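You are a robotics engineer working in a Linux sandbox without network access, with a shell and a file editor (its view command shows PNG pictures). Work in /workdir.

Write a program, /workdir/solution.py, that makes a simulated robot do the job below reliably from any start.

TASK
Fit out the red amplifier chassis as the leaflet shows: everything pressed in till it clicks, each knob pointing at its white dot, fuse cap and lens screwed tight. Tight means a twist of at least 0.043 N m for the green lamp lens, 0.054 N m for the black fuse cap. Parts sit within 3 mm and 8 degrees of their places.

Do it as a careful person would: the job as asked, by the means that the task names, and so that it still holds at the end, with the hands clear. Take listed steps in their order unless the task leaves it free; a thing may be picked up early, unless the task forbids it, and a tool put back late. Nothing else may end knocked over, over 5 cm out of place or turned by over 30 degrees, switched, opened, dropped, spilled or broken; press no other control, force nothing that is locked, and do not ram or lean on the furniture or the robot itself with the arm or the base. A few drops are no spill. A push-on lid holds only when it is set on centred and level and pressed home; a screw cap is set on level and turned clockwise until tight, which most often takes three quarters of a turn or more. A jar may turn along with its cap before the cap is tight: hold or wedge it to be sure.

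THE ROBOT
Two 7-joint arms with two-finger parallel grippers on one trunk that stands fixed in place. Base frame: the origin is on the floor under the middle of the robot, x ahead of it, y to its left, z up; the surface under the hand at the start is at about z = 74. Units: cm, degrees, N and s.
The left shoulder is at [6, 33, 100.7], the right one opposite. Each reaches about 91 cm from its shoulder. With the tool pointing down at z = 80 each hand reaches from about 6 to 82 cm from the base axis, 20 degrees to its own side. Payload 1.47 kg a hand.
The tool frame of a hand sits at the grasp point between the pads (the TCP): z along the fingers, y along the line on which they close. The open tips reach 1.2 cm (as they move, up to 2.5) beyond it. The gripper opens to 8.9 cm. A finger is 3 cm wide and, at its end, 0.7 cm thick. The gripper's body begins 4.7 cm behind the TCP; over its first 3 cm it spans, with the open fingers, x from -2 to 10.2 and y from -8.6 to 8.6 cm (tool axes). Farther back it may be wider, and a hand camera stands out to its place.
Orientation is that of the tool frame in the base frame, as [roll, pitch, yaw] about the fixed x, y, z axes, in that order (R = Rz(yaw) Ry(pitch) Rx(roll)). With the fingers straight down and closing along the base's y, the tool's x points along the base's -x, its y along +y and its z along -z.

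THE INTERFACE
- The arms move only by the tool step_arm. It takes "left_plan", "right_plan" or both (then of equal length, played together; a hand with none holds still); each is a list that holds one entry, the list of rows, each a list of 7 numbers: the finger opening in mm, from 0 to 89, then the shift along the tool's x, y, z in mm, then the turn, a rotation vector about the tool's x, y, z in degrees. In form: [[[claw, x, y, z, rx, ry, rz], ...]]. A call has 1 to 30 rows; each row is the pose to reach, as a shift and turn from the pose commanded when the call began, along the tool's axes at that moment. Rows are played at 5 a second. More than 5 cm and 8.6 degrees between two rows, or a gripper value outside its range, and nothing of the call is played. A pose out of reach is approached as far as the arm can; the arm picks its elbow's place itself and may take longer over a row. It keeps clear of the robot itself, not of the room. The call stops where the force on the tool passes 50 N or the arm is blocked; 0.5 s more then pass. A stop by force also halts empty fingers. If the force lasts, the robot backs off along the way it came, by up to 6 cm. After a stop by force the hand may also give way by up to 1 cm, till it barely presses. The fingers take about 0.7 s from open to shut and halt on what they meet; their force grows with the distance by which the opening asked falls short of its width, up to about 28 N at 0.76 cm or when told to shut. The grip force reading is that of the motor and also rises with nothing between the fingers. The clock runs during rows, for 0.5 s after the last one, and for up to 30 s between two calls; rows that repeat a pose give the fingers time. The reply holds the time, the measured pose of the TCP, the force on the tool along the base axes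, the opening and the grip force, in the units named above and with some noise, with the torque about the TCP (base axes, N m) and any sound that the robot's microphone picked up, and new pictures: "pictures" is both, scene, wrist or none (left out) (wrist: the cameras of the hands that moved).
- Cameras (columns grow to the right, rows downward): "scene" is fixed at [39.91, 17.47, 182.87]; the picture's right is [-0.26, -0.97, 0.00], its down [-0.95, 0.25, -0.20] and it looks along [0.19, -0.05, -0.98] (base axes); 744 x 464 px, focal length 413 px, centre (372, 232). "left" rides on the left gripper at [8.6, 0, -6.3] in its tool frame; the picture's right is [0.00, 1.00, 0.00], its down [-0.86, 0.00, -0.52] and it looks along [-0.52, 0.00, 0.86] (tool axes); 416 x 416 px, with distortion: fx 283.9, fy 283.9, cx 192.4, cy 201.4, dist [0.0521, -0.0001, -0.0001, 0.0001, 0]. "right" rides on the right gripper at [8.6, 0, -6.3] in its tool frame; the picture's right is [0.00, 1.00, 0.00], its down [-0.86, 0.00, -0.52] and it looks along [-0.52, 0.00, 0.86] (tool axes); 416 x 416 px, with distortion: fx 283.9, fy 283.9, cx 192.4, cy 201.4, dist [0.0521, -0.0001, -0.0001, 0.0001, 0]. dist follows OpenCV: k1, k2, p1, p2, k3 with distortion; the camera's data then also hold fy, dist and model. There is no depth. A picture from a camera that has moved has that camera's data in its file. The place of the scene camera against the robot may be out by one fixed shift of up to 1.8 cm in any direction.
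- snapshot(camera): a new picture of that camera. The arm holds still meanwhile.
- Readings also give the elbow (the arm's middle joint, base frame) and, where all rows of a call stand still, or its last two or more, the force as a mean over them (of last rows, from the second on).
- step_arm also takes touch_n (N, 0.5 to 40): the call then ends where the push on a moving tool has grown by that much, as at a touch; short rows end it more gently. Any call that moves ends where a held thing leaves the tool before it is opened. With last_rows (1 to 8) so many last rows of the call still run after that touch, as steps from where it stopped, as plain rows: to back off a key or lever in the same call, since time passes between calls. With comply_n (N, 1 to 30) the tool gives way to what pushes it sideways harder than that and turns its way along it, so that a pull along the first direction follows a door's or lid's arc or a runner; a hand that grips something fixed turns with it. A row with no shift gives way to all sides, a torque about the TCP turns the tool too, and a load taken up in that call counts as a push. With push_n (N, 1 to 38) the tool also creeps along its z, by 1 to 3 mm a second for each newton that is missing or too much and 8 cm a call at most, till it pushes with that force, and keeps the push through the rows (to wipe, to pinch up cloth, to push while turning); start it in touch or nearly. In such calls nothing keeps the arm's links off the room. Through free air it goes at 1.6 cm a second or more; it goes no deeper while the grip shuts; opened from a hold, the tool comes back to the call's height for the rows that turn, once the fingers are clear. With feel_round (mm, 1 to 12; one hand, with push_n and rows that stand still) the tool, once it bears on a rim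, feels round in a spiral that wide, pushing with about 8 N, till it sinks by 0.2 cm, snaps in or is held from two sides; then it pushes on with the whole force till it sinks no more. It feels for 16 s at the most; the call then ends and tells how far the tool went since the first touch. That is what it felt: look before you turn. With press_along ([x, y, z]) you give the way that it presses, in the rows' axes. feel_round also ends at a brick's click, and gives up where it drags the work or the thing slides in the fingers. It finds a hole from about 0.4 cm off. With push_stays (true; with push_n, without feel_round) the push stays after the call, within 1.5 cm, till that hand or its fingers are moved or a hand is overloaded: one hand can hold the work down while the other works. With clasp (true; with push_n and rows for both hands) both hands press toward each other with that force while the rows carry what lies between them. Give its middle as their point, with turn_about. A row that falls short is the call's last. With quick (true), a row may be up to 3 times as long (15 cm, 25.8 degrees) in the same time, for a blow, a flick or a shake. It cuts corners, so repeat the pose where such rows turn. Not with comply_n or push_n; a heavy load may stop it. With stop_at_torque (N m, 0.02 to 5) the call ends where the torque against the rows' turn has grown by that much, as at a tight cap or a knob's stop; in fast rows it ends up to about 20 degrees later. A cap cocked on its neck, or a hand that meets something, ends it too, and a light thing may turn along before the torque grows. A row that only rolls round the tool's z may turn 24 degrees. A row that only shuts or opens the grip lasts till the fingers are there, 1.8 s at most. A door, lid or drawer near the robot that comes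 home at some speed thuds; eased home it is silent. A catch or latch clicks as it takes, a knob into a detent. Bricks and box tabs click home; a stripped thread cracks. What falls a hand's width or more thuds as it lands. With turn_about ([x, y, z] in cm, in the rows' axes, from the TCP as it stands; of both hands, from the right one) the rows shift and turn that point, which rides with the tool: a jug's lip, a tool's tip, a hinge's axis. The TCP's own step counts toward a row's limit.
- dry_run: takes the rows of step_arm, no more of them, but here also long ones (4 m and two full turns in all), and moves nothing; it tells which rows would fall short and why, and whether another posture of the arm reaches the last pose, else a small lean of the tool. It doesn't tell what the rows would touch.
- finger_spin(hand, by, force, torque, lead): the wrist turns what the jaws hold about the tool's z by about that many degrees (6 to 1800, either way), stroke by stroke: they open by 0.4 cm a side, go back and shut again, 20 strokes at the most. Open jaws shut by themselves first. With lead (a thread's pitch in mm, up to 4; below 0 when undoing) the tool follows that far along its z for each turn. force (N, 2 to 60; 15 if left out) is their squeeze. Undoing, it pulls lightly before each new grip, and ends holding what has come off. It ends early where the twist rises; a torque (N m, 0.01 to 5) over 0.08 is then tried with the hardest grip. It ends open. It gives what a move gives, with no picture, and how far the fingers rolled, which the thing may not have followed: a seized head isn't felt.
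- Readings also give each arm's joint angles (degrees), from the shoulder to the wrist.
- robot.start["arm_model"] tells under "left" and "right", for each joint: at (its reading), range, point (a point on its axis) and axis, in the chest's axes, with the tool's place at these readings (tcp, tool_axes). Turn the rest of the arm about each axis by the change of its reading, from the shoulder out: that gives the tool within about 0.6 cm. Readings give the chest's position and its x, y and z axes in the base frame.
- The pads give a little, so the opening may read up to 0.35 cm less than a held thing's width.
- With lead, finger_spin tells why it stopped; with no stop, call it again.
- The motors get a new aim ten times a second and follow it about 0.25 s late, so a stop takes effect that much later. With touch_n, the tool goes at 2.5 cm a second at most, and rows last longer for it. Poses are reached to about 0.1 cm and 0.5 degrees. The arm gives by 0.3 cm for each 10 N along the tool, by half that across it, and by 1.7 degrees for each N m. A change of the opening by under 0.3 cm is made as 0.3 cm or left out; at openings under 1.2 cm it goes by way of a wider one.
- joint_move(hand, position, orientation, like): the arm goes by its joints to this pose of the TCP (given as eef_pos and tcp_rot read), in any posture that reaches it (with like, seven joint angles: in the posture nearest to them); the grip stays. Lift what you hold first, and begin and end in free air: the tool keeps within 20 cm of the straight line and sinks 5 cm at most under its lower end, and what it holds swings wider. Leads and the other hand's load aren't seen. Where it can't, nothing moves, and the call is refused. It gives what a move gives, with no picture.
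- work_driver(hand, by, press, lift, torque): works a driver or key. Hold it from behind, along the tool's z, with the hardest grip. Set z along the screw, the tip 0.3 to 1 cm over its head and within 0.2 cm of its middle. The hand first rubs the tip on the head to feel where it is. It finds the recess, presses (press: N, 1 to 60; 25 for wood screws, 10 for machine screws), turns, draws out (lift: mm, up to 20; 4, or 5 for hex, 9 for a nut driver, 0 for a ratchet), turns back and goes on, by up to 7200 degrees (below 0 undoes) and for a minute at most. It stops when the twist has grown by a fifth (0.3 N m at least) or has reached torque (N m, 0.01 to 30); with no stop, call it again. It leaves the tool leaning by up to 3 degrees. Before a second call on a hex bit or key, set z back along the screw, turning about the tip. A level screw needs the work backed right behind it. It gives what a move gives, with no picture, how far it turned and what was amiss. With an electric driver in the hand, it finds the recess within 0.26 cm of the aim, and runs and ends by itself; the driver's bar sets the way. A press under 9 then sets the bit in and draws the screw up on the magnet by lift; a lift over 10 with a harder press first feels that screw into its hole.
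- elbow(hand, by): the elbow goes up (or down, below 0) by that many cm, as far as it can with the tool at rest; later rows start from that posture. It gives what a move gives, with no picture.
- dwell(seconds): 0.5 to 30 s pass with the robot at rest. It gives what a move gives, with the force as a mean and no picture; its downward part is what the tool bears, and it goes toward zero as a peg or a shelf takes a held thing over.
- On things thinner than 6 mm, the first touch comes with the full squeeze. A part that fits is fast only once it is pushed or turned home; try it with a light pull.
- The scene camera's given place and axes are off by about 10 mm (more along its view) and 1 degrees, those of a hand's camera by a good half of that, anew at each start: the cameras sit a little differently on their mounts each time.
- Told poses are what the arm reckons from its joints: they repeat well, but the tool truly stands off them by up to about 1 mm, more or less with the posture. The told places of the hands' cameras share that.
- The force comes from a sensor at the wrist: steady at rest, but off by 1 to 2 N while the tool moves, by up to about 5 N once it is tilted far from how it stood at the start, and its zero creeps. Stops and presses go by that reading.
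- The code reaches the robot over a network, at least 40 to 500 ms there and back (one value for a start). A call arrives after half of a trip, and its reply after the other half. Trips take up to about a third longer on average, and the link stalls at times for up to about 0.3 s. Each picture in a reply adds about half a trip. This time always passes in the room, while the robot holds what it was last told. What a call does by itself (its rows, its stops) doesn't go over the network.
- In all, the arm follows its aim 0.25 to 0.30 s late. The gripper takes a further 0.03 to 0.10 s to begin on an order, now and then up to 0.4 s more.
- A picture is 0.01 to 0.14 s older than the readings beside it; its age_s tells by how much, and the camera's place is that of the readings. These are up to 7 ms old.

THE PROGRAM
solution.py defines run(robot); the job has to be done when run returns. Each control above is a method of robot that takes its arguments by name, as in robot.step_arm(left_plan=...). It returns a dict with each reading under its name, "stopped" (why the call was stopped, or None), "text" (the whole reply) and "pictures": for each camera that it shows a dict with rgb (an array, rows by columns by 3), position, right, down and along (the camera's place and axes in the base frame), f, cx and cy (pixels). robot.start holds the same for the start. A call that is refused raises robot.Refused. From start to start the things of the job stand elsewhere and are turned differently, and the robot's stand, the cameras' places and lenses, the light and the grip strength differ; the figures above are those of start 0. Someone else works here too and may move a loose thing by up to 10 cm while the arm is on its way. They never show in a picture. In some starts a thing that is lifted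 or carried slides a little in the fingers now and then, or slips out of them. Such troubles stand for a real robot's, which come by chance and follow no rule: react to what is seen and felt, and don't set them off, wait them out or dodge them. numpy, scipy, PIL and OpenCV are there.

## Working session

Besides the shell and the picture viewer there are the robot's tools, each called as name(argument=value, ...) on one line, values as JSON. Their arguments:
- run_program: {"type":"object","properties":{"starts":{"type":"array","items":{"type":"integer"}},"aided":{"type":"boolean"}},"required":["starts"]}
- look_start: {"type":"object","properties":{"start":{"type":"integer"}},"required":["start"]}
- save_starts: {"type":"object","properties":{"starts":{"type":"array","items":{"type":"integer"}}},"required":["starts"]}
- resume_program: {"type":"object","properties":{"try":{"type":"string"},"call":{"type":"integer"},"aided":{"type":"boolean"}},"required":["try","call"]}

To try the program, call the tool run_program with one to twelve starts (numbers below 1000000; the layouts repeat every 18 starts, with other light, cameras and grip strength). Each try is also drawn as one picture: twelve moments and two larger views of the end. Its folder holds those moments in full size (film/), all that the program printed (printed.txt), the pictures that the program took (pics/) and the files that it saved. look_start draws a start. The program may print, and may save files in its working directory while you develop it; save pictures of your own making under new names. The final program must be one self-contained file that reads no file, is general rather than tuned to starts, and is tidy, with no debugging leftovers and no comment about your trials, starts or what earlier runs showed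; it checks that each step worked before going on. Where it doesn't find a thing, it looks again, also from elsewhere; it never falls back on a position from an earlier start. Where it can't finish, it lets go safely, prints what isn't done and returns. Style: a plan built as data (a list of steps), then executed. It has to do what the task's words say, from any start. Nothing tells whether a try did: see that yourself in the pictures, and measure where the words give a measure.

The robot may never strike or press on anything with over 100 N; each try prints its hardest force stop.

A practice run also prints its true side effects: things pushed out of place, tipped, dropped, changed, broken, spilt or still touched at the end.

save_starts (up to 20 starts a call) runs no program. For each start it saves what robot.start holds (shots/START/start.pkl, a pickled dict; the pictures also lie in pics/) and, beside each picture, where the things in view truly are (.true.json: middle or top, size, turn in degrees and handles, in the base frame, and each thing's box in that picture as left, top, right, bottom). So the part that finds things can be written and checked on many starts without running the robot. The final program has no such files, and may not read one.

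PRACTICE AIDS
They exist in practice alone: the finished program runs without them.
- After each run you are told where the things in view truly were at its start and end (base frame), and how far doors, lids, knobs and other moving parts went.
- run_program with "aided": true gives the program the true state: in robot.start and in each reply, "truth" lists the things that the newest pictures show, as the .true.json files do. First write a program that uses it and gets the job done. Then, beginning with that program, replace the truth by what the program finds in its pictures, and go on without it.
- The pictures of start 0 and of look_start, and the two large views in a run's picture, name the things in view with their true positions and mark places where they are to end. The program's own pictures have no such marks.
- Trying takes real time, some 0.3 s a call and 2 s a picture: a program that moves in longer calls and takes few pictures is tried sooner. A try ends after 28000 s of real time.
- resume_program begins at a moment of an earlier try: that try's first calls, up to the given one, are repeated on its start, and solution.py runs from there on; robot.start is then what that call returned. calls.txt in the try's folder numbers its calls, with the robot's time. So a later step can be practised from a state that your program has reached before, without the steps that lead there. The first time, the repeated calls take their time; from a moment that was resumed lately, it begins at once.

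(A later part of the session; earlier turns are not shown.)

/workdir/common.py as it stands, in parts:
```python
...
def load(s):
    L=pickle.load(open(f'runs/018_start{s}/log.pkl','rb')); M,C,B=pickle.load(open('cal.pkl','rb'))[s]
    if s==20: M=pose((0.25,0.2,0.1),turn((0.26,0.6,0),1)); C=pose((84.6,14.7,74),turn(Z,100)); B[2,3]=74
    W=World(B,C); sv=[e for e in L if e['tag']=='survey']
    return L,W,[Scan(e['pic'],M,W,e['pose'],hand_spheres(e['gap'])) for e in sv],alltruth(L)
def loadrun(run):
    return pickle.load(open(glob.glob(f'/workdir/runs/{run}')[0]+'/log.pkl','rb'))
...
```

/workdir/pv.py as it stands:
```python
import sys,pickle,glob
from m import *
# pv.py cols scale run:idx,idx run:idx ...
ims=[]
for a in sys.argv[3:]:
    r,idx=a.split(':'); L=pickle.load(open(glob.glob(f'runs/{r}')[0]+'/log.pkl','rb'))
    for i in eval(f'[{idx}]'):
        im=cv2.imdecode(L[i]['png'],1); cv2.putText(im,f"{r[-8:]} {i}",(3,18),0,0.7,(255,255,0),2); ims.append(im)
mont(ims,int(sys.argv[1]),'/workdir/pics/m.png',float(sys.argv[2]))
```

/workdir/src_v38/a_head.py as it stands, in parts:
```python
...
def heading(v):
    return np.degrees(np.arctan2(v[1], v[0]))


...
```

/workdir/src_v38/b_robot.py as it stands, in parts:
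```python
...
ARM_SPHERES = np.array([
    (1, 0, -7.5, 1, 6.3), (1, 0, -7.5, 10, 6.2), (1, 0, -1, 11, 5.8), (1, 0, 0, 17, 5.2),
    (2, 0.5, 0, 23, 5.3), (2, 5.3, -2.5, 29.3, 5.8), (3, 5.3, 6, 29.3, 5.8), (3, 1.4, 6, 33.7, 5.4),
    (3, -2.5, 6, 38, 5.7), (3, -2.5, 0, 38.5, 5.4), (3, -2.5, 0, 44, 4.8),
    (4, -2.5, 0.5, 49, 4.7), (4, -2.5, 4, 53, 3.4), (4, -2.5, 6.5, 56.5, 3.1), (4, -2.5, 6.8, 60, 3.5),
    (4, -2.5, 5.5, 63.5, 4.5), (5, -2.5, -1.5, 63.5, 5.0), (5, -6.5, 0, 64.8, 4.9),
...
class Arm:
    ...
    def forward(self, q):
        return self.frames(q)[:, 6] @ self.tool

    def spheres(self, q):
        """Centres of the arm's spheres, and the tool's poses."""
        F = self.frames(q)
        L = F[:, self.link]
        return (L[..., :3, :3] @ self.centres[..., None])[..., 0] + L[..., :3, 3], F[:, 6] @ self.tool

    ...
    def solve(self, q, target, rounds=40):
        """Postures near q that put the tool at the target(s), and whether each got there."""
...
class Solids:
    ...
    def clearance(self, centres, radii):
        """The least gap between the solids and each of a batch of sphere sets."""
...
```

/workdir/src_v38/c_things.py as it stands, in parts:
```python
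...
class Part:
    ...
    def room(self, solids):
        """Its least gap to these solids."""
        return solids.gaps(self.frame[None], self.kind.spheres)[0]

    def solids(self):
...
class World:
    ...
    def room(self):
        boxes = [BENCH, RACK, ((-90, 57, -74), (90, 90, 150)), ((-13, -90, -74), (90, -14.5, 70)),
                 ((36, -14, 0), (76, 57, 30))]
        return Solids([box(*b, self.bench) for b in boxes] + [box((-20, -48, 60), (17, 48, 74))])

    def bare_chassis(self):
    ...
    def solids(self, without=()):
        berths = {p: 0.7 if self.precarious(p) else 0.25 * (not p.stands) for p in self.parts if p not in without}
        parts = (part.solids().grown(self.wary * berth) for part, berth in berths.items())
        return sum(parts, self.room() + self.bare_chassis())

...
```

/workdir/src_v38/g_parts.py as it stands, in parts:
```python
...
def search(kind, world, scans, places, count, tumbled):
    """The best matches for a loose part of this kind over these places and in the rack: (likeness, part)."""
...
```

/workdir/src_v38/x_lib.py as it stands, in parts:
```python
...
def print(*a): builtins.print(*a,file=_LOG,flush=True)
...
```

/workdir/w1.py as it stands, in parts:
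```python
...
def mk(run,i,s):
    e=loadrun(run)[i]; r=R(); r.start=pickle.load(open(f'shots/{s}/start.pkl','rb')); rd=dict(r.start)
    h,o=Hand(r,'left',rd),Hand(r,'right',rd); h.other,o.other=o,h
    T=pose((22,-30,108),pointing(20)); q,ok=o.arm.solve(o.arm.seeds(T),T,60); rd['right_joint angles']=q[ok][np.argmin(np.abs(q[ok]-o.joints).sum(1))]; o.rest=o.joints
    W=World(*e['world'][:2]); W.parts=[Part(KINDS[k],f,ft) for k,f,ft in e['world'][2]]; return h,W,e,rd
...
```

```bash
cd /workdir && cat src/c_things.py | sed -n 95,188p; cat w1.py; cat src/x_log.py; grep -n "" runs/039_start138/calls.txt | awk '$2>1095 && $2<1115'
```

```text
        return Solids((), [cylinder(self.frame, max(r, s), a, b)
                           for (a, r), (b, s) in zip(outline, outline[1:]) if b > a])


@dataclass(frozen=True)
class Step:
    """One step of the leaflet; seat is where the part's foot ends, in the chassis's frame."""
    name: str
    kind: Kind
    seat: tuple
    travel: float           # from the first touch to the seat
    way: str = "press"      # press in till it clicks, cover a valve till it clicks, drop in, or screw
    torque: float = 0.0     # N m at which a screwed part is tight


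RACK_TOP = 1.6
DECK = 5.8
VALVE_ROW, CONTROL_ROW = 0.6, -6.3
PREAMPS = (-18.0, -11.8, -5.6)
SHAFTS = (-18.5, -12.9, -7.3, -1.7, 3.9)
OCTALS = ((-16.5, 6.9), (17.5, VALVE_ROW), (9.5, VALVE_ROW), (2.0, VALVE_ROW))
LAMP, FUSE_HOLDER = (11.0, CONTROL_ROW), (17.5, CONTROL_ROW)
CHASSIS = ((-22, -10, 0), (22, 10, DECK))
# Where the chassis can be gripped, at its transformers: place, heading of the line between the pads, width.
HANDLES = (((-2.3, 7.3), 90, 4.7), ((13.7, 7.3), 90, 4.7), ((-2.3, 7.3), 0, 7.0))

PLAN = [
    Step("filter capacitor", CAPACITOR, (*OCTALS[0], 6.0), 1.1),
    Step("rectifier valve", RECTIFIER, (*OCTALS[1], 6.0), 1.1),
    *[Step(f"output valve {n}", OUTPUT, (*at, 6.0), 1.1) for n, at in enumerate(OCTALS[2:], 1)],
    *[Step(f"preamp valve {n}", PREAMP, (x, VALVE_ROW, 5.95), 0.75) for n, x in enumerate(PREAMPS, 1)],
    *[Step(f"shielding can {n}", CAN, (x, VALVE_ROW, 5.95), 5.7, "cover") for n, x in enumerate(PREAMPS, 1)],
    Step("fuse", FUSE, (*FUSE_HOLDER, 5.85), 1.9, "drop"),
    Step("lamp lens", LENS, (*LAMP, 6.05), 1.25, "screw", 0.043),
    Step("fuse cap", CAP, (*FUSE_HOLDER, 7.05), 2.1, "screw", 0.054),
    *[Step(f"knob {n}", KNOB, (x, CONTROL_ROW, 6.1), 1.05) for n, x in enumerate(SHAFTS, 1)],
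]

# The bench top and the rack, in the bench's frame: on the top, under the fuse's hole of the rack.
BENCH = ((-11.5, -13.5, -4), (76, 56.5, 0))
RACK = ((-2.07, -1.68, 0), (2.07, 44.03, RACK_TOP))


class World:
    """What is known of the workplace."""

    def __init__(self, bench, chassis):
        self.bench, self.chassis, self.parts = bench, chassis, []
        self.placed = {}                # the part in each step's seat
        self.reserved = Solids()        # where the chassis is about to go
        self.left = {}                  # for each part, the frames that it has been taken from
        self.wary = False               # whether the hand is to keep wide of parts that may roll
        self.failed = []                # poses of the tool that have not worked

    def room(self):
        boxes = [BENCH, RACK, ((-90, 57, -74), (90, 90, 150)), ((-13, -90, -74), (90, -14.5, 70)),
                 ((36, -14, 0), (76, 57, 30))]
        return Solids([box(*b, self.bench) for b in boxes] + [box((-20, -48, 60), (17, 48, 74))])

    def bare_chassis(self):
        boxes = [CHASSIS, ((9, 6, DECK), (18.4, 8.6, 11)), ((9.8, 4.9, DECK), (17.6, 9.7, 10.3)),
                 ((-5.8, 6, DECK), (1.2, 8.6, 9.8)), ((-5.2, 4.9, DECK), (0.6, 9.7, 9.3))]
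        posts = [(at, 1.75, 7.1) for at in OCTALS] + [((x, VALVE_ROW), 1.1, 6.7) for x in PREAMPS]
        posts += [((x, CONTROL_ROW), 0.3, 7.15) for x in SHAFTS]
        posts += [(LAMP, 0.7, 6.55), (LAMP, 0.35, 7.3), (FUSE_HOLDER, 1.1, 7.1), (FUSE_HOLDER, 0.66, 7.75)]
        return Solids([box(*b, self.chassis) for b in boxes],
                      [cylinder(self.chassis @ pose((*at, 0)), r, DECK, top) for at, r, top in posts])

    def precarious(self, part):
        """Whether a touch might make the part roll off the bench."""
        return not part.stands and (apply(inverse(self.bench), part.middle) - BENCH[0])[:2].min() < 4

    def solids(self, without=()):
        berths = {p: 0.7 if self.precarious(p) else 0.25 * (not p.stands) for p in self.parts if p not in without}
        parts = (part.solids().grown(self.wary * berth) for part, berth in berths.items())
        return sum(parts, self.room() + self.bare_chassis())

    def seat(self, step):
        return self.chassis @ pose(step.seat)

    def move_chassis(self, frame):
        for part in self.parts:
            if part.fitted:
                part.frame = frame @ inverse(self.chassis) @ part.frame
        self.chassis = frame

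    def on_deck(self, part):
        return part.frame[2, 3] > self.chassis[2, 3] + DECK - 0.5

    def holes(self, kind):
        return [self.bench @ pose((0, y, RACK_TOP - kind.pins)) for y in kind.holes]

    def loose(self, kind=None):
        return [p for p in self.parts if not p.fitted and kind in (None, p.kind)]
from mock2 import *
exec(open('src/h_eyes.py').read())
def mk(run,i,s):
    e=loadrun(run)[i]; r=R(); r.start=pickle.load(open(f'shots/{s}/start.pkl','rb')); rd=dict(r.start)
    h,o=Hand(r,'left',rd),Hand(r,'right',rd); h.other,o.other=o,h
    T=pose((22,-30,108),pointing(20)); q,ok=o.arm.solve(o.arm.seeds(T),T,60); rd['right_joint angles']=q[ok][np.argmin(np.abs(q[ok]-o.joints).sum(1))]; o.rest=o.joints
    W=World(*e['world'][:2]); W.parts=[Part(KINDS[k],f,ft) for k,f,ft in e['world'][2]]; return h,W,e,rd
if __name__=='__main__':
  for run,i in (('026_start14',64),('026_start14',85),('026_start14',128),('026_start12',82),('026_start12',84),('026_start11',67)):
    h,W,e,rd=mk(run,i,0); T=e['pose']; S=np.r_[h.arm.seeds(T),np.random.default_rng(0).uniform(h.arm.low,h.arm.high,(300,7))]
    q,ok=h.arm.solve(S,T,80); q=q[ok]; c=h.arm.spheres(q)[0]; gap=W.bench[1,3]+57.1-(c[...,1]+ARM_SPHERES[:,4]); 
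    print(run,i,T[:3,3],T[:3,2],T[:3,0],'wall',(W.bench[1,3]+57.1).round(1),'best gap',gap.min(1).max().round(1),'sphere',gap[np.argmax(gap.min(1))].argmin(),q[np.argmax(gap.min(1))].round(0))

import pickle, builtins, time, json
_LOG=open('log.txt','w'); PICS=[]; TRUTH=[[]]; T0=time.time()
def wrap(d): return (d+180.0)%360.0-180.0
def log(*a): builtins.print(*a,file=_LOG,flush=True)
np.set_printoptions(precision=2,suppress=True,linewidth=170)
def note(h,tag):
    st=h.readings; s=h.side
    log(' ',tag,'t',st['clock'],st[s+'_eef_pos'],'F',st[s+'_wrist_force'],'T',st[s+'_ft_torque'],'gap',st[s+'_finger_gap'],st[s+'_grasp_force'],(st['stopped'] or '').partition('): ')[2][:50])
NAMES={'capacitor':CAPACITOR,'rectifier':RECTIFIER,'output':OUTPUT,'preamp':PREAMP,'shielding':CAN,'cartridge':FUSE,'lens':LENS,'fuse cap':CAP,'knob':KNOB}
def kindof(x): return next((v for n,v in NAMES.items() if n in x['name']),None)
def keep(eyes):
    h=eyes.hand; r=h.readings; t=r.get('truth') or []
    TRUTH[0]=t+[o for o in TRUTH[0] if not any(o['name']==x['name'] and (np.linalg.norm(np.subtract(o['centre'],x['centre']))<1 or 'chassis' in x['name']) for x in t)]
    p=dict(r['pictures'][h.side]); w=eyes.world; log(f'      #{len(PICS)}') if 0 else 0
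    PICS.append(dict(pic={k:v for k,v in p.items() if k!='rgb'},truth=t,pose=h.pose,gap=h.gap,mount=eyes.mount,t=r['clock'],load=h.load,
                     world=w and (w.bench,w.chassis,[(KINDS.index(q.kind),q.frame,q.fitted) for q in w.parts]),png=cv2.imencode('.png',np.asarray(p['rgb']))[1]))
def near(kind,c):
    return min([x for x in TRUTH[0] if kindof(x) is kind],key=lambda x:np.linalg.norm(c-x['centre']),default=None)
def off(p):
    c=p.middle+(0.28*p.frame[:3,1] if p.kind is KNOB else 0); x=near(p.kind,c)
    return f"#{len(PICS)-1} err {c-x['centre'] if x else ''}"
def choff(w):
    x=next((x for x in TRUTH[0] if 'chassis' in x['name']),None)
    return f"err {w.chassis[:2,3]-x['centre'][:2]} {wrap(heading(w.chassis[:3,0])-x['yaw']):.1f}" if x else ''
def held(job):
    p=Part(job.part.kind,job.held_frame); x=near(p.kind,p.middle); return off(p)+(f" tilt {x['tilt']}" if x else '')
def result(job,p):
    x=near(p.kind,p.middle); return off(p)+(f" tilt {x['tilt']} yaw {wrap(x['yaw']-heading(job.world.chassis[:3,0])):.0f}" if x else '')+f" real {time.time()-T0:.0f}s"
def dump(): pickle.dump(PICS,open('log.pkl','wb'))
def gtag(m):
    g=m.grasp; t=np.degrees(np.arcsin(m.pick.frame[2,1]))
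    return ('E' if g.width!=m.part.kind.width else f"{np.degrees(np.arccos(min(1,-g.tool[2,2]))):.0f}"+('' if g.firm else 'w'))+(f't{t:.0f}' if abs(t)>3 else '')
621:621 1096.3 s step_arm
622:622 1098.6 s step_arm
623:623 1100.6 s step_arm
624:624 1102.4 s step_arm
625:625 1103.9 s step_arm
626:626 1107.2 s joint_move
627:627 1108.9 s dwell
628:628 1109.3 s snapshot
629:629 1111.0 s dwell
630:630 1113.7 s step_arm
```

```bash
cd /workdir && grep -h "blocked" runs/0[23]*/log.txt | cut -c1-200; echo; grep -l "blocked" runs/0[23]*/log.txt; echo; grep -h "left the tool" runs/0[23]*/log.txt | cut -c1-100; grep -c "slipped" runs/0[23]*/log.txt | grep -v ":0"
```

```text
  then t 577.4 [38.14, 40.68, 91.86] F [0.3, 0.9, -0.5] T [-0.1, 0.01, -0.07] gap 3.12 0.0 the arm was blocked (forearm on something outside)
  then t 952.5 [39.82, 23.36, 88.42] F [-1.0, 1.1, 2.4] T [-0.12, 0.07, -0.1] gap 3.69 0.1 the arm was blocked (forearm on something outside)
  then t 961.4 [40.93, 23.41, 89.25] F [-0.9, 0.9, 2.5] T [-0.11, 0.1, -0.1] gap 8.88 0.1 the arm was blocked; the commanded pose is now the
  then t 971.1 [42.39, 23.31, 90.71] F [-1.2, 1.5, 2.7] T [-0.18, 0.08, -0.15] gap 8.88 0.0 the arm was blocked (forearm on something outside)
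  then t 728.2 [37.87, 25.18, 88.78] F [0.0, 1.0, 0.0] T [-0.13, -0.01, -0.07] gap 3.08 0.1 the arm was blocked (forearm on something outside)
  then t 899.8 [37.84, 27.53, 87.89] F [-0.1, 0.8, 0.5] T [-0.11, 0.02, -0.05] gap 8.88 0.0 the arm was blocked (forearm on something outside)
  then t 1069.5 [37.82, 27.38, 87.78] F [-0.7, 0.3, 0.3] T [-0.05, -0.05, -0.02] gap 8.88 0.0 the arm was blocked (forearm on something outside)
  then t 1254.5 [37.82, 27.44, 87.7] F [-0.2, 0.8, -0.3] T [-0.11, -0.04, -0.05] gap 8.88 0.0 the arm was blocked (forearm on something outside)
  push [0.06 0.01 0.46] t 504.1 [75.02, 33.5, 83.88] F [-3.5, 2.0, 2.1] T [0.23, 0.09, 0.23] gap 2.0 26.8 the arm was blocked (forearm on something outside)
  push [ 0.07 -0.02  0.58] t 507.7 [74.99, 33.44, 83.97] F [-3.4, 2.6, 2.4] T [0.11, 0.06, 0.08] gap 2.0 26.2 the arm was blocked (forearm on something outside)
  push [ 0.08 -0.    0.7 ] t 510.9 [74.97, 33.43, 84.07] F [-3.5, 2.9, 2.8] T [0.1, 0.01, 0.1] gap 2.0 26.2 the arm was blocked (forearm on something outside)
  push [ 0.13 -0.03  0.89] t 514.6 [74.98, 33.38, 84.23] F [-3.0, 3.2, 3.4] T [0.16, -0.03, 0.17] gap 2.0 26.5 the arm was blocked (forearm on something outside)
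  feel [ 0.37 -0.59  1.03] t 516.6 [75.18, 32.84, 84.34] F [-0.1, 0.1, 0.3] T [-0.01, 0.04, 0.01] gap 2.0 26.2 the arm was blocked (forearm on something outside)
  push [ 0.49 -1.04  1.26] t 519.3 [75.27, 32.4, 84.55] F [-0.4, 0.0, 0.1] T [0.01, -0.02, 0.03] gap 2.0 26.3 the arm was blocked (forearm on something outside)
  push [ 0.53 -1.66  1.64] t 521.0 [75.28, 31.81, 84.91] F [0.4, -0.6, 0.0] T [0.04, 0.02, 0.09] gap 2.0 26.8 the arm was blocked (forearm on something outside)
  push [ 0.76 -2.33  2.13] t 522.4 [75.48, 31.18, 85.37] F [0.4, -1.1, 0.9] T [0.07, 0.12, 0.12] gap 2.0 26.2 the arm was blocked (forearm on something outside)
  feel [ 0.78 -2.46  1.89] t 523.6 [75.48, 31.05, 85.12] F [-0.3, -0.2, -0.4] T [0.01, -0.05, 0.05] gap 2.0 26.9 the arm was blocked (forearm on something outside)
  push [ 0.78 -3.17  2.23] t 525.3 [75.45, 30.37, 85.44] F [0.0, -0.1, -0.2] T [0.0, -0.02, 0.03] gap 2.0 27.3 the arm was blocked (forearm on something outside)
  feel [ 0.94 -3.39  2.13] t 526.6 [75.58, 30.14, 85.31] F [-0.2, -0.4, 0.1] T [0.02, 0.02, 0.06] gap 2.0 26.5 the arm was blocked (forearm on something outside)
  then t 526.6 [75.58, 30.14, 85.31] F [-0.2, -0.4, 0.1] T [0.02, 0.02, 0.06] gap 2.0 26.5 the arm was blocked (forearm on something outside)
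  push [ 0.37 -0.21  0.44] t 1642.8 [69.55, -0.2, 85.59] F [2.2, 0.0, 0.3] T [0.04, 0.14, -0.07] gap 2.59 23.7 the arm was blocked (hand on something outside); t
  then t 1107.2 [59.31, 31.61, 82.06] F [1.1, 0.9, 1.1] T [-0.14, 0.08, 0.02] gap 2.6 23.4 the arm was blocked (forearm on something outside)

runs/026_start11/log.txt
runs/026_start12/log.txt
runs/026_start14/log.txt
runs/028_start36/log.txt
runs/028_start43/log.txt
runs/039_start138/log.txt

  then t 1189.7 [66.96, 6.29, 88.79] F [0.9, 0.4, -0.2] T [-0.08, 0.14, 0.03] gap 0.0 20.5 the held 
  then t 2340.8 [55.26, 4.14, 84.6] F [-1.7, -7.3, 0.1] T [0.86, -0.2, 0.05] gap 0.2 0.1 the held th
ok  [-40. -42.  65. 137. 107. -75. -44.] [3.] 10.4 stopped (left hand): the held thing left the tool
  then t 6316.4 [77.96, 40.38, 88.51] F [-4.2, -6.4, -10.3] T [0.94, -0.77, 0.13] gap 0.91 0.3 the h
  then t 1747.5 [60.11, -10.18, 85.36] F [1.8, 0.3, 1.2] T [0.08, 0.2, 0.02] gap 0.95 0.0 the held t
  then t 2833.7 [54.9, 16.76, 82.76] F [-0.7, -0.3, -0.2] T [0.09, -0.1, 0.01] gap 0.2 0.1 the held 
  then t 816.5 [72.69, -15.04, 82.41] F [0.1, -0.6, -0.4] T [0.07, -0.02, 0.05] gap 2.5 0.0 the held
  then t 3389.9 [79.48, 15.87, 104.02] F [0.2, -0.9, -0.2] T [0.1, 0.04, 0.01] gap 0.2 0.0 the held 
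  then t 325.0 [56.47, -9.39, 89.8] F [-1.0, 0.0, 0.4] T [0.0, -0.13, 0.02] gap 2.92 0.1 the held th
  then t 2657.2 [51.67, 7.7, 87.34] F [3.7, 0.9, -0.4] T [-0.02, 0.49, -0.12] gap 0.11 0.1 the held 
  then t 1463.3 [59.85, 12.37, 91.17] F [-0.9, -0.9, 0.1] T [0.12, -0.08, 0.08] gap 2.49 0.0 the hel
runs/025_start7/log.txt:1
runs/028_start40/log.txt:1
runs/030_start54/log.txt:1
runs/033_start83/log.txt:1
runs/034_start92/log.txt:1
```

```bash
cd /workdir && cat > w21.py <<'E'
from w1 import *
run='039_start138'
L=loadrun(run)
for i in (87,88): print(i,L[i]['pose'].round(2),L[i]['t'])
h,W,e,rd=mk(run,88,0)
print('bench',W.bench[:3,3],heading(W.bench[:3,0]),'shoulder',h.arm.shoulder)
T=e['pose']
q0=np.array([-1.7,45.,18.1,64.6,145.2,-68.6,-54.])
print(h.arm.forward(q0)[0].round(2))
q,ok=h.arm.solve(q0,T,80); print(q,ok)
c=h.arm.spheres(q)[0][0]
for k,(x,r) in enumerate(zip(c,ARM_SPHERES[:,4])):
    print(k,x.round(1),r,(W.room()+W.bare_chassis()).clearance(x[None,None],np.array([r])).round(1),W.solids().clearance(x[None,None],np.array([r])).round(1))
E
OMP_NUM_THREADS=1 python3 w21.py; ls runs/039_start138/ runs/039_start138/film; python3 pv.py 2 1 039_start138:87,88
```

```text
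87 [[ 0.61  0.77  0.19 47.86]
 [ 0.53 -0.57  0.62 44.64]
 [ 0.59 -0.28 -0.76 82.39]
 [ 0.    0.    0.    1.  ]] 1091.8
88 [[-0.32  0.94 -0.15 59.13]
 [ 0.94  0.3  -0.17 31.44]
 [-0.11 -0.19 -0.98 81.85]
 [ 0.    0.    0.    1.  ]] 1108.9
bench [52.54 -7.92 74.03] 0.075 shoulder [  5.99  33.   100.71]
[[-0.25  0.95  0.17 61.67]
 [ 0.93  0.19  0.31 35.05]
 [ 0.26  0.24 -0.94 91.27]
 [ 0.    0.    0.    1.  ]]
[[ -8.03  70.4   21.72  35.34 169.   -78.   -68.86]] [False]
0 [  8.   25.7 101. ] 6.3 [4.] [4.]
1 [ 16.4  26.9 104.1] 6.2 [4.] [4.]
2 [ 16.4  33.5 104.4] 5.8 [4.] [4.]
3 [ 21.8  35.2 106.4] 5.2 [4.] [4.]
4 [ 27.6  35.9 108. ] 5.3 [4.] [4.]
5 [ 35.2  32.8 106.8] 5.8 [4.] [4.]
6 [ 35.2  40.8 103.8] 5.8 [2.5] [2.5]
7 [ 40.4  41.7 106.3] 5.4 [1.9] [1.9]
8 [ 45.5  42.7 108.9] 5.7 [0.6] [0.6]
9 [ 46.   37.1 110.8] 5.4 [4.] [4.]
10 [ 51.4  36.6 109.6] 4.8 [4.] [4.]
11 [ 56.2  35.7 108.5] 4.7 [4.] [4.]
12 [ 59.9  32.  108.1] 3.4 [4.] [4.]
13 [ 63.2  29.2 107.8] 3.1 [4.] [4.]
14 [ 66.6  28.6 107. ] 3.5 [4.] [4.]
15 [ 70.   29.7 106. ] 4.5 [4.] [4.]
16 [ 70.4  36.5 104.8] 5.0 [4.] [4.]
17 [ 66.3  35.  103.9] 4.9 [4.] [4.]
18 [ 63.   35.3 104.5] 5.0 [4.] [4.]
19 [ 62.5  34.6 100.3] 4.4 [4.] [4.]
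runs/039_start138/:
calls.txt
film
film.png
log.pkl
log.txt
pics
printed.txt
solution.py

runs/039_start138/film:
00_0s.png
01_71s.png
02_123s.png
03_264s.png
04_507s.png
05_775s.png
06_956s.png
07_1310s.png
08_1788s.png
09_2319s.png
10_2574s.png
11_2890s.png
```

View /workdir/runs/039_start138/film.png

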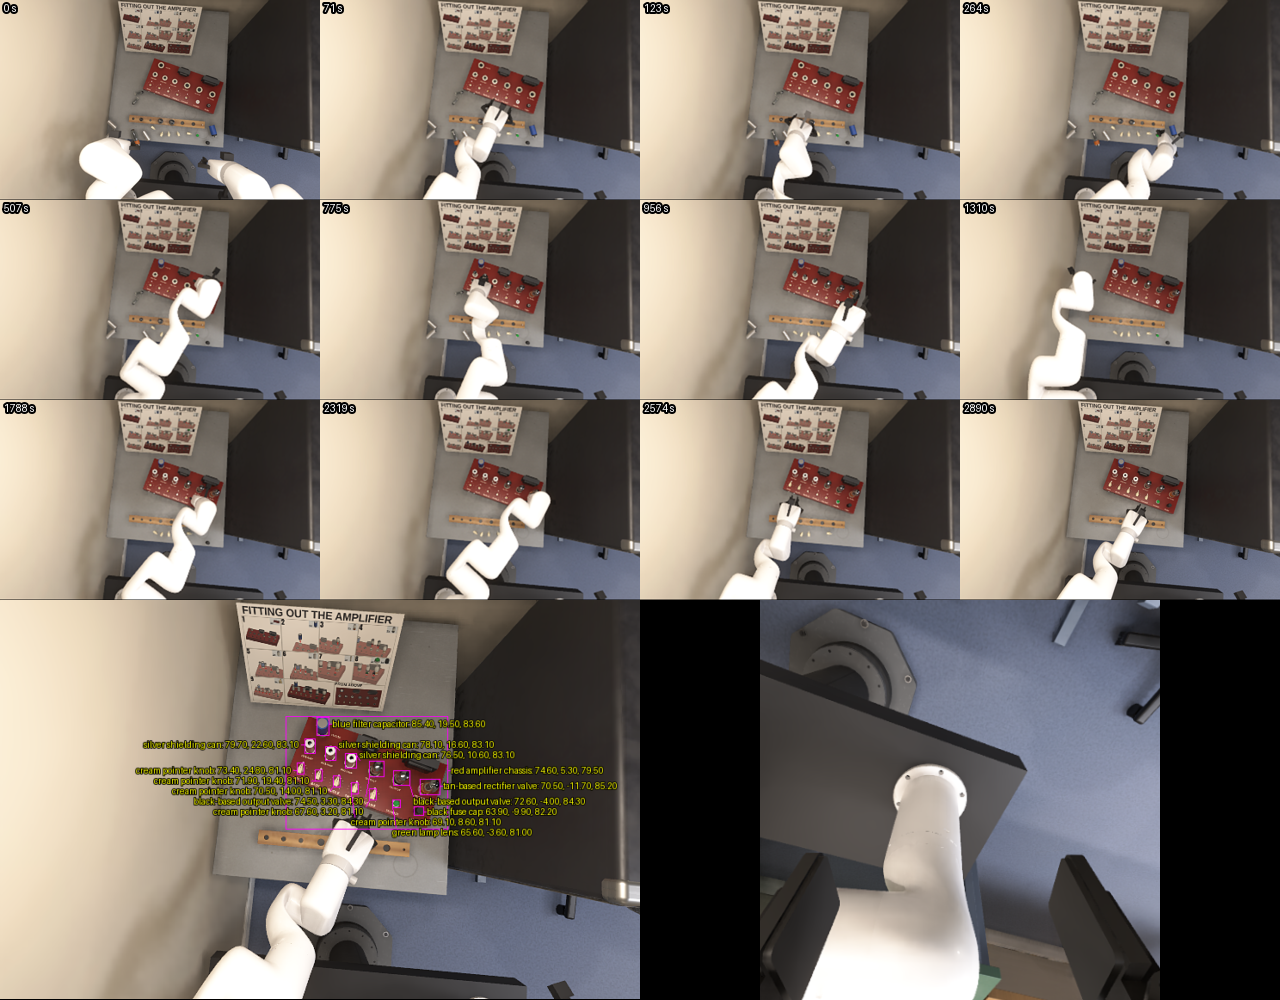

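```bash
cd /workdir && grep -H "strayed" runs/03[3-9]*/log.txt | sed 's/runs.//; s/.log.txt: *strayed//' | cut -c1-150; python3 - <<'E'
import pickle
s=pickle.load(open('/workdir/shots/0/start.pkl','rb')); print(s['arm_model']['left']['range'])
E
grep -h "refused" runs/03[4-9]*/log.txt | wc -l; grep -h "refused" runs/039*/log.txt | cut -c1-130
```

```text
033_start78 [ 23.  11.  19. 148.  35. -10.  27.] [ 28.    9.9   8.7 150.3   9.5  -9.8  47.8]
034_start94 [ -6.  -2.  24. 126.  12.  10.   0.] [ 17.8  -1.5  -0.2 126.5   9.8  10.2   1.5]
034_start94 [  4.  27.   5. 116. -15. -14. -78.] [  0.4  27.1  13.5 116.7   4.9 -13.7 -98.2]
034_start95 [ -52.  -20.   50.  151.  164.  -10. -148.] [ -47.4  -20.1   52.3  154.   144.    -9.9 -122.7]
034_start95 [ 18.  -3.   3. 144.  59. -11. -35.] [ 11.9  -3.1   6.8 147.3  39.4 -11.3 -17.6]
036_start102 [ 65.  -2. -12. 140.  51. -17.   0.] [ 39.3  -2.3  12.3 141.3  45.2 -16.6   6.3]
036_start102 [ -62.  -33.   69.  155.  169.  -11. -107.] [-59.8 -31.7  73.3 156.3 153.7 -11.2 -86.7]
036_start103 [ 26.  -3.  -9. 145.  56. -12. -31.] [ 12.4  -3.4   1.1 147.9  36.9 -11.4 -14.7]
036_start103 [-11. -78.  38. 121. 127.  -9. -76.] [ 39.9 -40.7  37.  125.9  72.4 -59.7 -53.7]
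036_start103 [ 23. -60.  46. 126.  85. -30. -53.] [ 43.8 -43.2  42.7 123.8  77.3 -51.2 -60.6]
038_start105 [-21.   2.  21. 142. -87.  -7.  82.] [  4.7   1.3  -5.2 142.8 -83.7  -7.3  78.7]
038_start105 [ 18.  -2.   5. 143.  60. -11. -36.] [  7.9  -2.8  12.9 146.   43.3 -10.6 -20.4]
038_start105 [ 14.  -1.   3. 142.  61. -10. -37.] [  5.6  -1.8   9.5 144.8  42.8 -10.6 -20.6]
038_start108 [ 28.  -2.  -5. 143.  56. -11. -31.] [  8.9  -2.4  11.4 146.4  37.8 -11.3 -14.7]
038_start108 [ 34.  -0.  -6. 142.  58. -11. -34.] [ 12.1  -1.   13.4 144.4  42.2 -11.1 -19.4]
038_start109 [-63. -17.  60. 142.  66. -10. -68.] [-59.2 -17.2  54.2 146.2  47.5 -11.1 -51. ]
038_start120 [ -62.  -33.   70.  155.  169.  -11. -107.] [-59.4 -31.8  74.4 157.3 149.6 -10.5 -81.2]
038_start121 [ -52.   -7.   23.  133. -169.  -23.  168.] [ -87.8  -11.6   50.6  135.4 -143.5  -25.2  139.8]
039_start107 [ -7.   2.  35. 155.  76. -52.  21.] [ 12.8   1.5  14.7 155.3  76.1 -50.8  21.6]
039_start110 [ 49.  63. -22. 135.  66. -78.  23.] [111.4 111.1 -58.7 152.4  14.7 -13.7 112.7]
039_start110 [  1.   4.  18. 129.  24. -10. -24.] [  4.8   4.3  10.4 130.1   1.6 -10.4  -4.2]
039_start115 [-46. -45.  92. 126.  90. -13. -63.] [-48.2 -32.8  98.1 125.3  84.8 -23.7 -65.2]
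039_start115 [ -10.   -2.    7.  143. -120.  -20.   73.] [  16.7   -1.8  -20.1  142.7 -122.3  -19.8   75.7]
039_start115 [ -10.   -1.   -1.  143. -121.  -20.   74.] [  14.3   -1.6  -25.2  142.7 -121.8  -19.6   75.3]
[[-175.0, 175.0], [-116.0, 118.0], [-175.0, 175.0], [-3.0, 181.0], [-175.0, 175.0], [-95.0, 178.0], [-175.0, 175.0]]
110
    refused [  -9.     1.2   19.4  134.2 -138.3    0.8  136.7] [   2.   17.    7.  114. -154.   -4.   64.] 1
    refused [  45.7   34.   -13.2  132.8  -75.9   94.8 -109.4] [  46.   70.  -25.  146. -114.  119. -133.] 0
    refused [  45.7   34.   -13.2  132.8  -75.9   94.8 -109.4] [  46.   52.  -19.  139.  -95.  107. -121.] 2
    refused [ 62.6  42.   -9.3 125.3  57.1 -47.3  -8.2] [ 85.  19. -32. 136.  64. -13.  88.] 0
    refused [ 72.5  30.4 -19.2 130.7  60.6 -30.3  39.1] [ 85.  19. -32. 136.  64. -13.  88.] 2
    refused [ 63.   25.2 -26.3 123.8 -68.8  42.3 132.7] [ 65.  28. -67. 126. -91. -52.  40.] 0
    refused [ 65.6  28.2 -17.9 124.3  80.6 -50.8 -18.2] [ 66.  36. -34. 105.  66.  -6.  66.] 1
    refused [ -2.9  20.2   5.3 105.9 110.3 -21.4  39.4] [  4.  24.   9. 104.  64.  -3.  93.] 1
    refused [ 55.9  31.9 -58.2 118.9 -85.6 -28.8  93. ] [16. 59.  5. 55. -8. 26.  4.] 0
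    refused [ 55.9  31.9 -58.2 118.9 -85.6 -28.8  93. ] [ 36.  45. -26.  87. -47.  -1.  48.] 2
    refused [-11.3 -77.5  94.8 147.8 147.8  10.2 -35.7] [-28. -85. 108. 154. 155.  22. -38.] 0
    refused [-19.3 -83.  101.7 151.4 150.8  17.3 -35. ] [-28. -85. 108. 154. 155.  22. -38.] 2
    refused [-26.  -59.   68.9 136.2 124.4  10.2 -59.4] [-33. -71. 103. 152. 169.  17. -66.] 0
    refused [-26.  -59.   68.9 136.2 124.4  10.2 -59.4] [-29. -65.  86. 144. 147.  14. -63.] 2
    refused [-31.4 -51.5  72.7 124.3 162.2   5.7 -56. ] [-33. -71. 103. 152. 169.  17. -66.] 0
    refused [-31.4 -51.5  72.7 124.3 162.2   5.7 -56. ] [-32. -61.  88. 138. 166.  11. -61.] 2
    refused [-17.4 -45.1  55.8 135.2 145.1  13.2 -59.3] [-34. -42. 108. 128. 145.  16. -66.] 0
    refused [-26.  -45.4  81.9 132.  143.8  15.9 -59.7] [-34. -42. 108. 128. 145.  16. -66.] 2
    refused [-38.7 -45.6  98.5 130.3 112.1  -5.  -53.1] [-27. -69. 108. 143. 140. -10. -86.] 0
    refused [-38.7 -45.6  98.5 130.3 112.1  -5.  -53.1] [-33. -57. 103. 137. 126.  -7. -70.] 2
    refused [ -7.6  47.3  64.4 101.8 113.  -48.2  51.8] [-4. 46. 50. 89. 83. -2. 87.] 0
    refused [ -5.   36.2  55.8  93.5 130.  -63.3 -41.6] [  3.  49.  24.  78.  60. -20. -18.] 0
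    refused [  0.3  42.2  38.   85.7  96.4 -40.7 -29.8] [  3.  49.  24.  78.  60. -20. -18.] 2
    refused [  0.3  42.2  38.   85.7  96.4 -40.7 -29.8] [-10.  30.  34. 106.  78. -13. -21.] 0
    refused [ 66.9  38.9 -46.6 109.  105.3   1.4 -57. ] [ 66.  47. -51. 102. 102.  14.  30.] 1
    refused [ -1.7  45.   18.1  64.6 145.2 -68.6 -54. ] [ 45.  29. -47. 125. 111.  11. -91.] 0
```

```bash
cd /workdir && sed -n 160,186p runs/039_start107/log.txt | cut -c1-190; echo; sed -n '220,226p;240,275p' runs/039_start117/log.txt | cut -c1-190; grep -h "held #" runs/039*/log.txt | awk '{print}' | python3 -c "
import sys,re,numpy as np
for l in sys.stdin:
    m=re.search(r'err \[(.*)\] tilt (\d+)',l)
    if m:
        v=np.array(m.group(1).split(),float)
        if np.hypot(*v[:2])>0.3: print(l.strip())
"
```

```text
  chassis (array([-0.01, -0.03]), np.float64(0.03)) err [-0.19  0.03] -0.2
  confirm 1.19 [ 0.02 -0.02] 0.0 #80 err [-0.09  0.03  0.  ]
== shielding can [70.81 45.23 75.4 ] l 72 -> seat [78.46 29.26 80.  ] 
  last look 0.72 [0.17 0.4 ]
  confirm 0.99 [ 0.   -0.02] 0.0 #81 err [-0.09  0.01  0.  ]
  grip short t 996.7 [71.31, 44.52, 77.14] F [-1.1, 0.1, 0.5] T [-0.05, -0.16, -0.03] gap 2.64 24.1 
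  held #82 err [0.03 0.05 0.01] tilt 180
  touch [0.03 0.01 5.38] t 1020.7 [76.73, 29.36, 89.32] F [0.6, 0.2, 0.5] T [-0.03, -0.01, -0.04] gap 2.64 23.6 the force on the tool changed by as much as was as
TROUBLE the shielding can 1 does not go into its place
  then t 1020.7 [76.73, 29.36, 89.32] F [0.6, 0.2, 0.5] T [-0.03, -0.01, -0.04] gap 2.64 23.6 the force on the tool changed by as much as was as
      #83
  held #84 err [0.03 0.03 0.  ] tilt 90
  touch [ 0.02 -0.04 -0.03] t 1048.7 [61.33, -15.5, 77.11] F [-0.9, 0.5, 0.7] T [-0.09, -0.07, -0.01] gap 2.64 24.1 the force on the tool changed by as much as was as
  chassis (array([-0.01, -0.03]), np.float64(0.02)) err [-0.19  0.03] -0.2
  inspect #86 0.44 [0.02 0.  ]
  inspect #87 0.41 [0.47 0.  ]
  inspect #88 0.27 [0.12 0.  ]
  inspect #89 0.29 [0.1 0. ]
  inspect #90 0.37 [0.03 0.  ]
  inspect #91 0.36 [0.04 0.  ]
  inspect #92 0.32 [0.11 0.  ]
   found 11 weakest [('lamp lens', 0.94, '#107 err '), ('shielding can', 0.94, '#107 err [-0.13  0.33  0.1 ]')]
   found 0 weakest []
   ends fuse cap 0.73 #108
   ends shielding can 0.0 #110
   ends shielding can -0.85 #112
    strayed [ -7.   2.  35. 155.  76. -52.  21.] [ 12.8   1.5  14.7 155.3  76.1 -50.8  21.6]

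  push [-0.01  0.03 -0.08] t 1308.6 [79.88, 26.74, 83.88] F [-4.7, 0.4, 16.3] T [0.08, -0.16, 0.0] gap 2.68 26.9 
  inspect #119 0.58 [0.02 0.  ]
  RESULT shielding can 2 #119 err [ 0.05 -0.07  0.02] tilt 0 yaw -91 real 1186s
  chassis (array([-0.01,  0.01]), np.float64(0.01)) err [-0.04 -0.13] 0.2
  confirm 1.14 [ 0.   -0.02] 0.4 #122 err [ 0.04 -0.08  0.12]
== shielding can [52.64 46.62 75.42] l 90wt50 -> bench [61.08 41.38 75.42] 
TROUBLE the fingers met something beside the shielding can
   ends shielding can 0.07 #150
  chassis (array([-0.  ,  0.03]), np.float64(0.02)) err [-0.04 -0.13] 0.2
  confirm 0.97 [-1.42  0.6 ] 0.3 #153 err [0.08 0.38 0.12]
== shielding can [52.68 47.48 75.42] l Et-33 -> bench [61.08 41.38 75.42] 
  grip short t 1565.8 [52.51, 46.2, 77.29] F [0.3, 0.3, 0.0] T [-0.02, 0.04, 0.04] gap 6.2 27.1 
  held #155 err [-0.13  0.43 -0.2 ] tilt 90
  touch [-0.02  0.04 -0.26] t 1589.7 [58.01, 40.89, 77.43] F [-0.2, 0.2, 0.1] T [-0.01, -0.02, 0.01] gap 6.2 27.3 the force on the tool changed by as much as was as
  confirm 0.94 [-0.02 -1.08] 0.4 #157 err [-0.2  -0.16  0.02]
== shielding can [58.   39.84 75.42] l 45 -> seat [82.96 20.97 80.02] 
  last look 1.03 [0.02 0.  ]
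  confirm 0.96 [0. 0.] 0.0 #158 err [-0.2  -0.16  0.02]
  grip short t 1619.9 [57.01, 39.65, 77.13] F [0.0, 0.5, -0.2] T [-0.04, -0.02, -0.06] gap 2.68 26.1 
  held #159 err [ 0.04 -0.01  0.15] tilt 180
  touch [0.06 0.01 5.55] t 1642.2 [81.31, 20.82, 89.68] F [-0.2, 0.3, 0.9] T [0.03, 0.01, 0.0] gap 2.68 26.1 the force on the tool changed by as much as was as
TROUBLE the shielding can 3 does not go into its place
  then t 1642.2 [81.31, 20.82, 89.68] F [-0.2, 0.3, 0.9] T [0.03, 0.01, 0.0] gap 2.68 26.1 the force on the tool changed by as much as was as
      #160
  held #161 err [-0.23 -0.11 -0.1 ] tilt 90
  touch [ 0.02  0.06 -0.15] t 1668.5 [54.04, 40.82, 76.97] F [0.0, 0.9, 0.5] T [-0.03, 0.0, -0.05] gap 2.68 25.6 the force on the tool changed by as much as was as
  chassis (array([-0.02,  0.03]), np.float64(0.01)) err [-0.04 -0.13] 0.2
  inspect #163 0.58 [0.06 0.  ]
  inspect #164 0.44 [0.47 0.  ]
  inspect #165 0.27 [0.17 0.  ]
  inspect #166 0.26 [0.13 0.  ]
  inspect #167 0.34 [0.06 0.  ]
  inspect #168 0.61 [0.02 0.  ]
  inspect #169 0.6 [0.03 0.  ]
   found 9 weakest [('fuse cap', 1.02, '#184 err '), ('lamp lens', 0.96, '#184 err ')]
   found 0 weakest []
   ends shielding can -0.6 #185
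   ends fuse cap 0.75 #186
  chassis (array([-0.01, -0.01]), np.float64(0.03)) err [-0.04 -0.13] 0.2
  confirm 1.12 [-0.02  0.  ] 0.4 #189 err [ 0.02 -0.08  0.02]
== shielding can [55.22 41.22 75.42] l 72 -> seat [82.96 20.97 80.02] 
  last look 1.07 [0.03 0.  ]
  confirm 1.1 [-0.02 -0.02] 0.0 #190 err [-0.   -0.1   0.02]
held #165 err [-0.69 -5.49  0.1 ] tilt 1
held #84 err [-0.64 -0.01  0.23] tilt 3
held #151 err [1.03 5.34 0.18] tilt 1
held #155 err [-0.13  0.43 -0.2 ] tilt 90
held #215 err [16.65 10.27  9.76] tilt 0
held #148 err [ 0.7   5.58 -0.15] tilt 1
held #132 err [ 0.44 -0.09  0.18] tilt 1
held #168 err [-1.39 -5.32 -0.02] tilt 1
```

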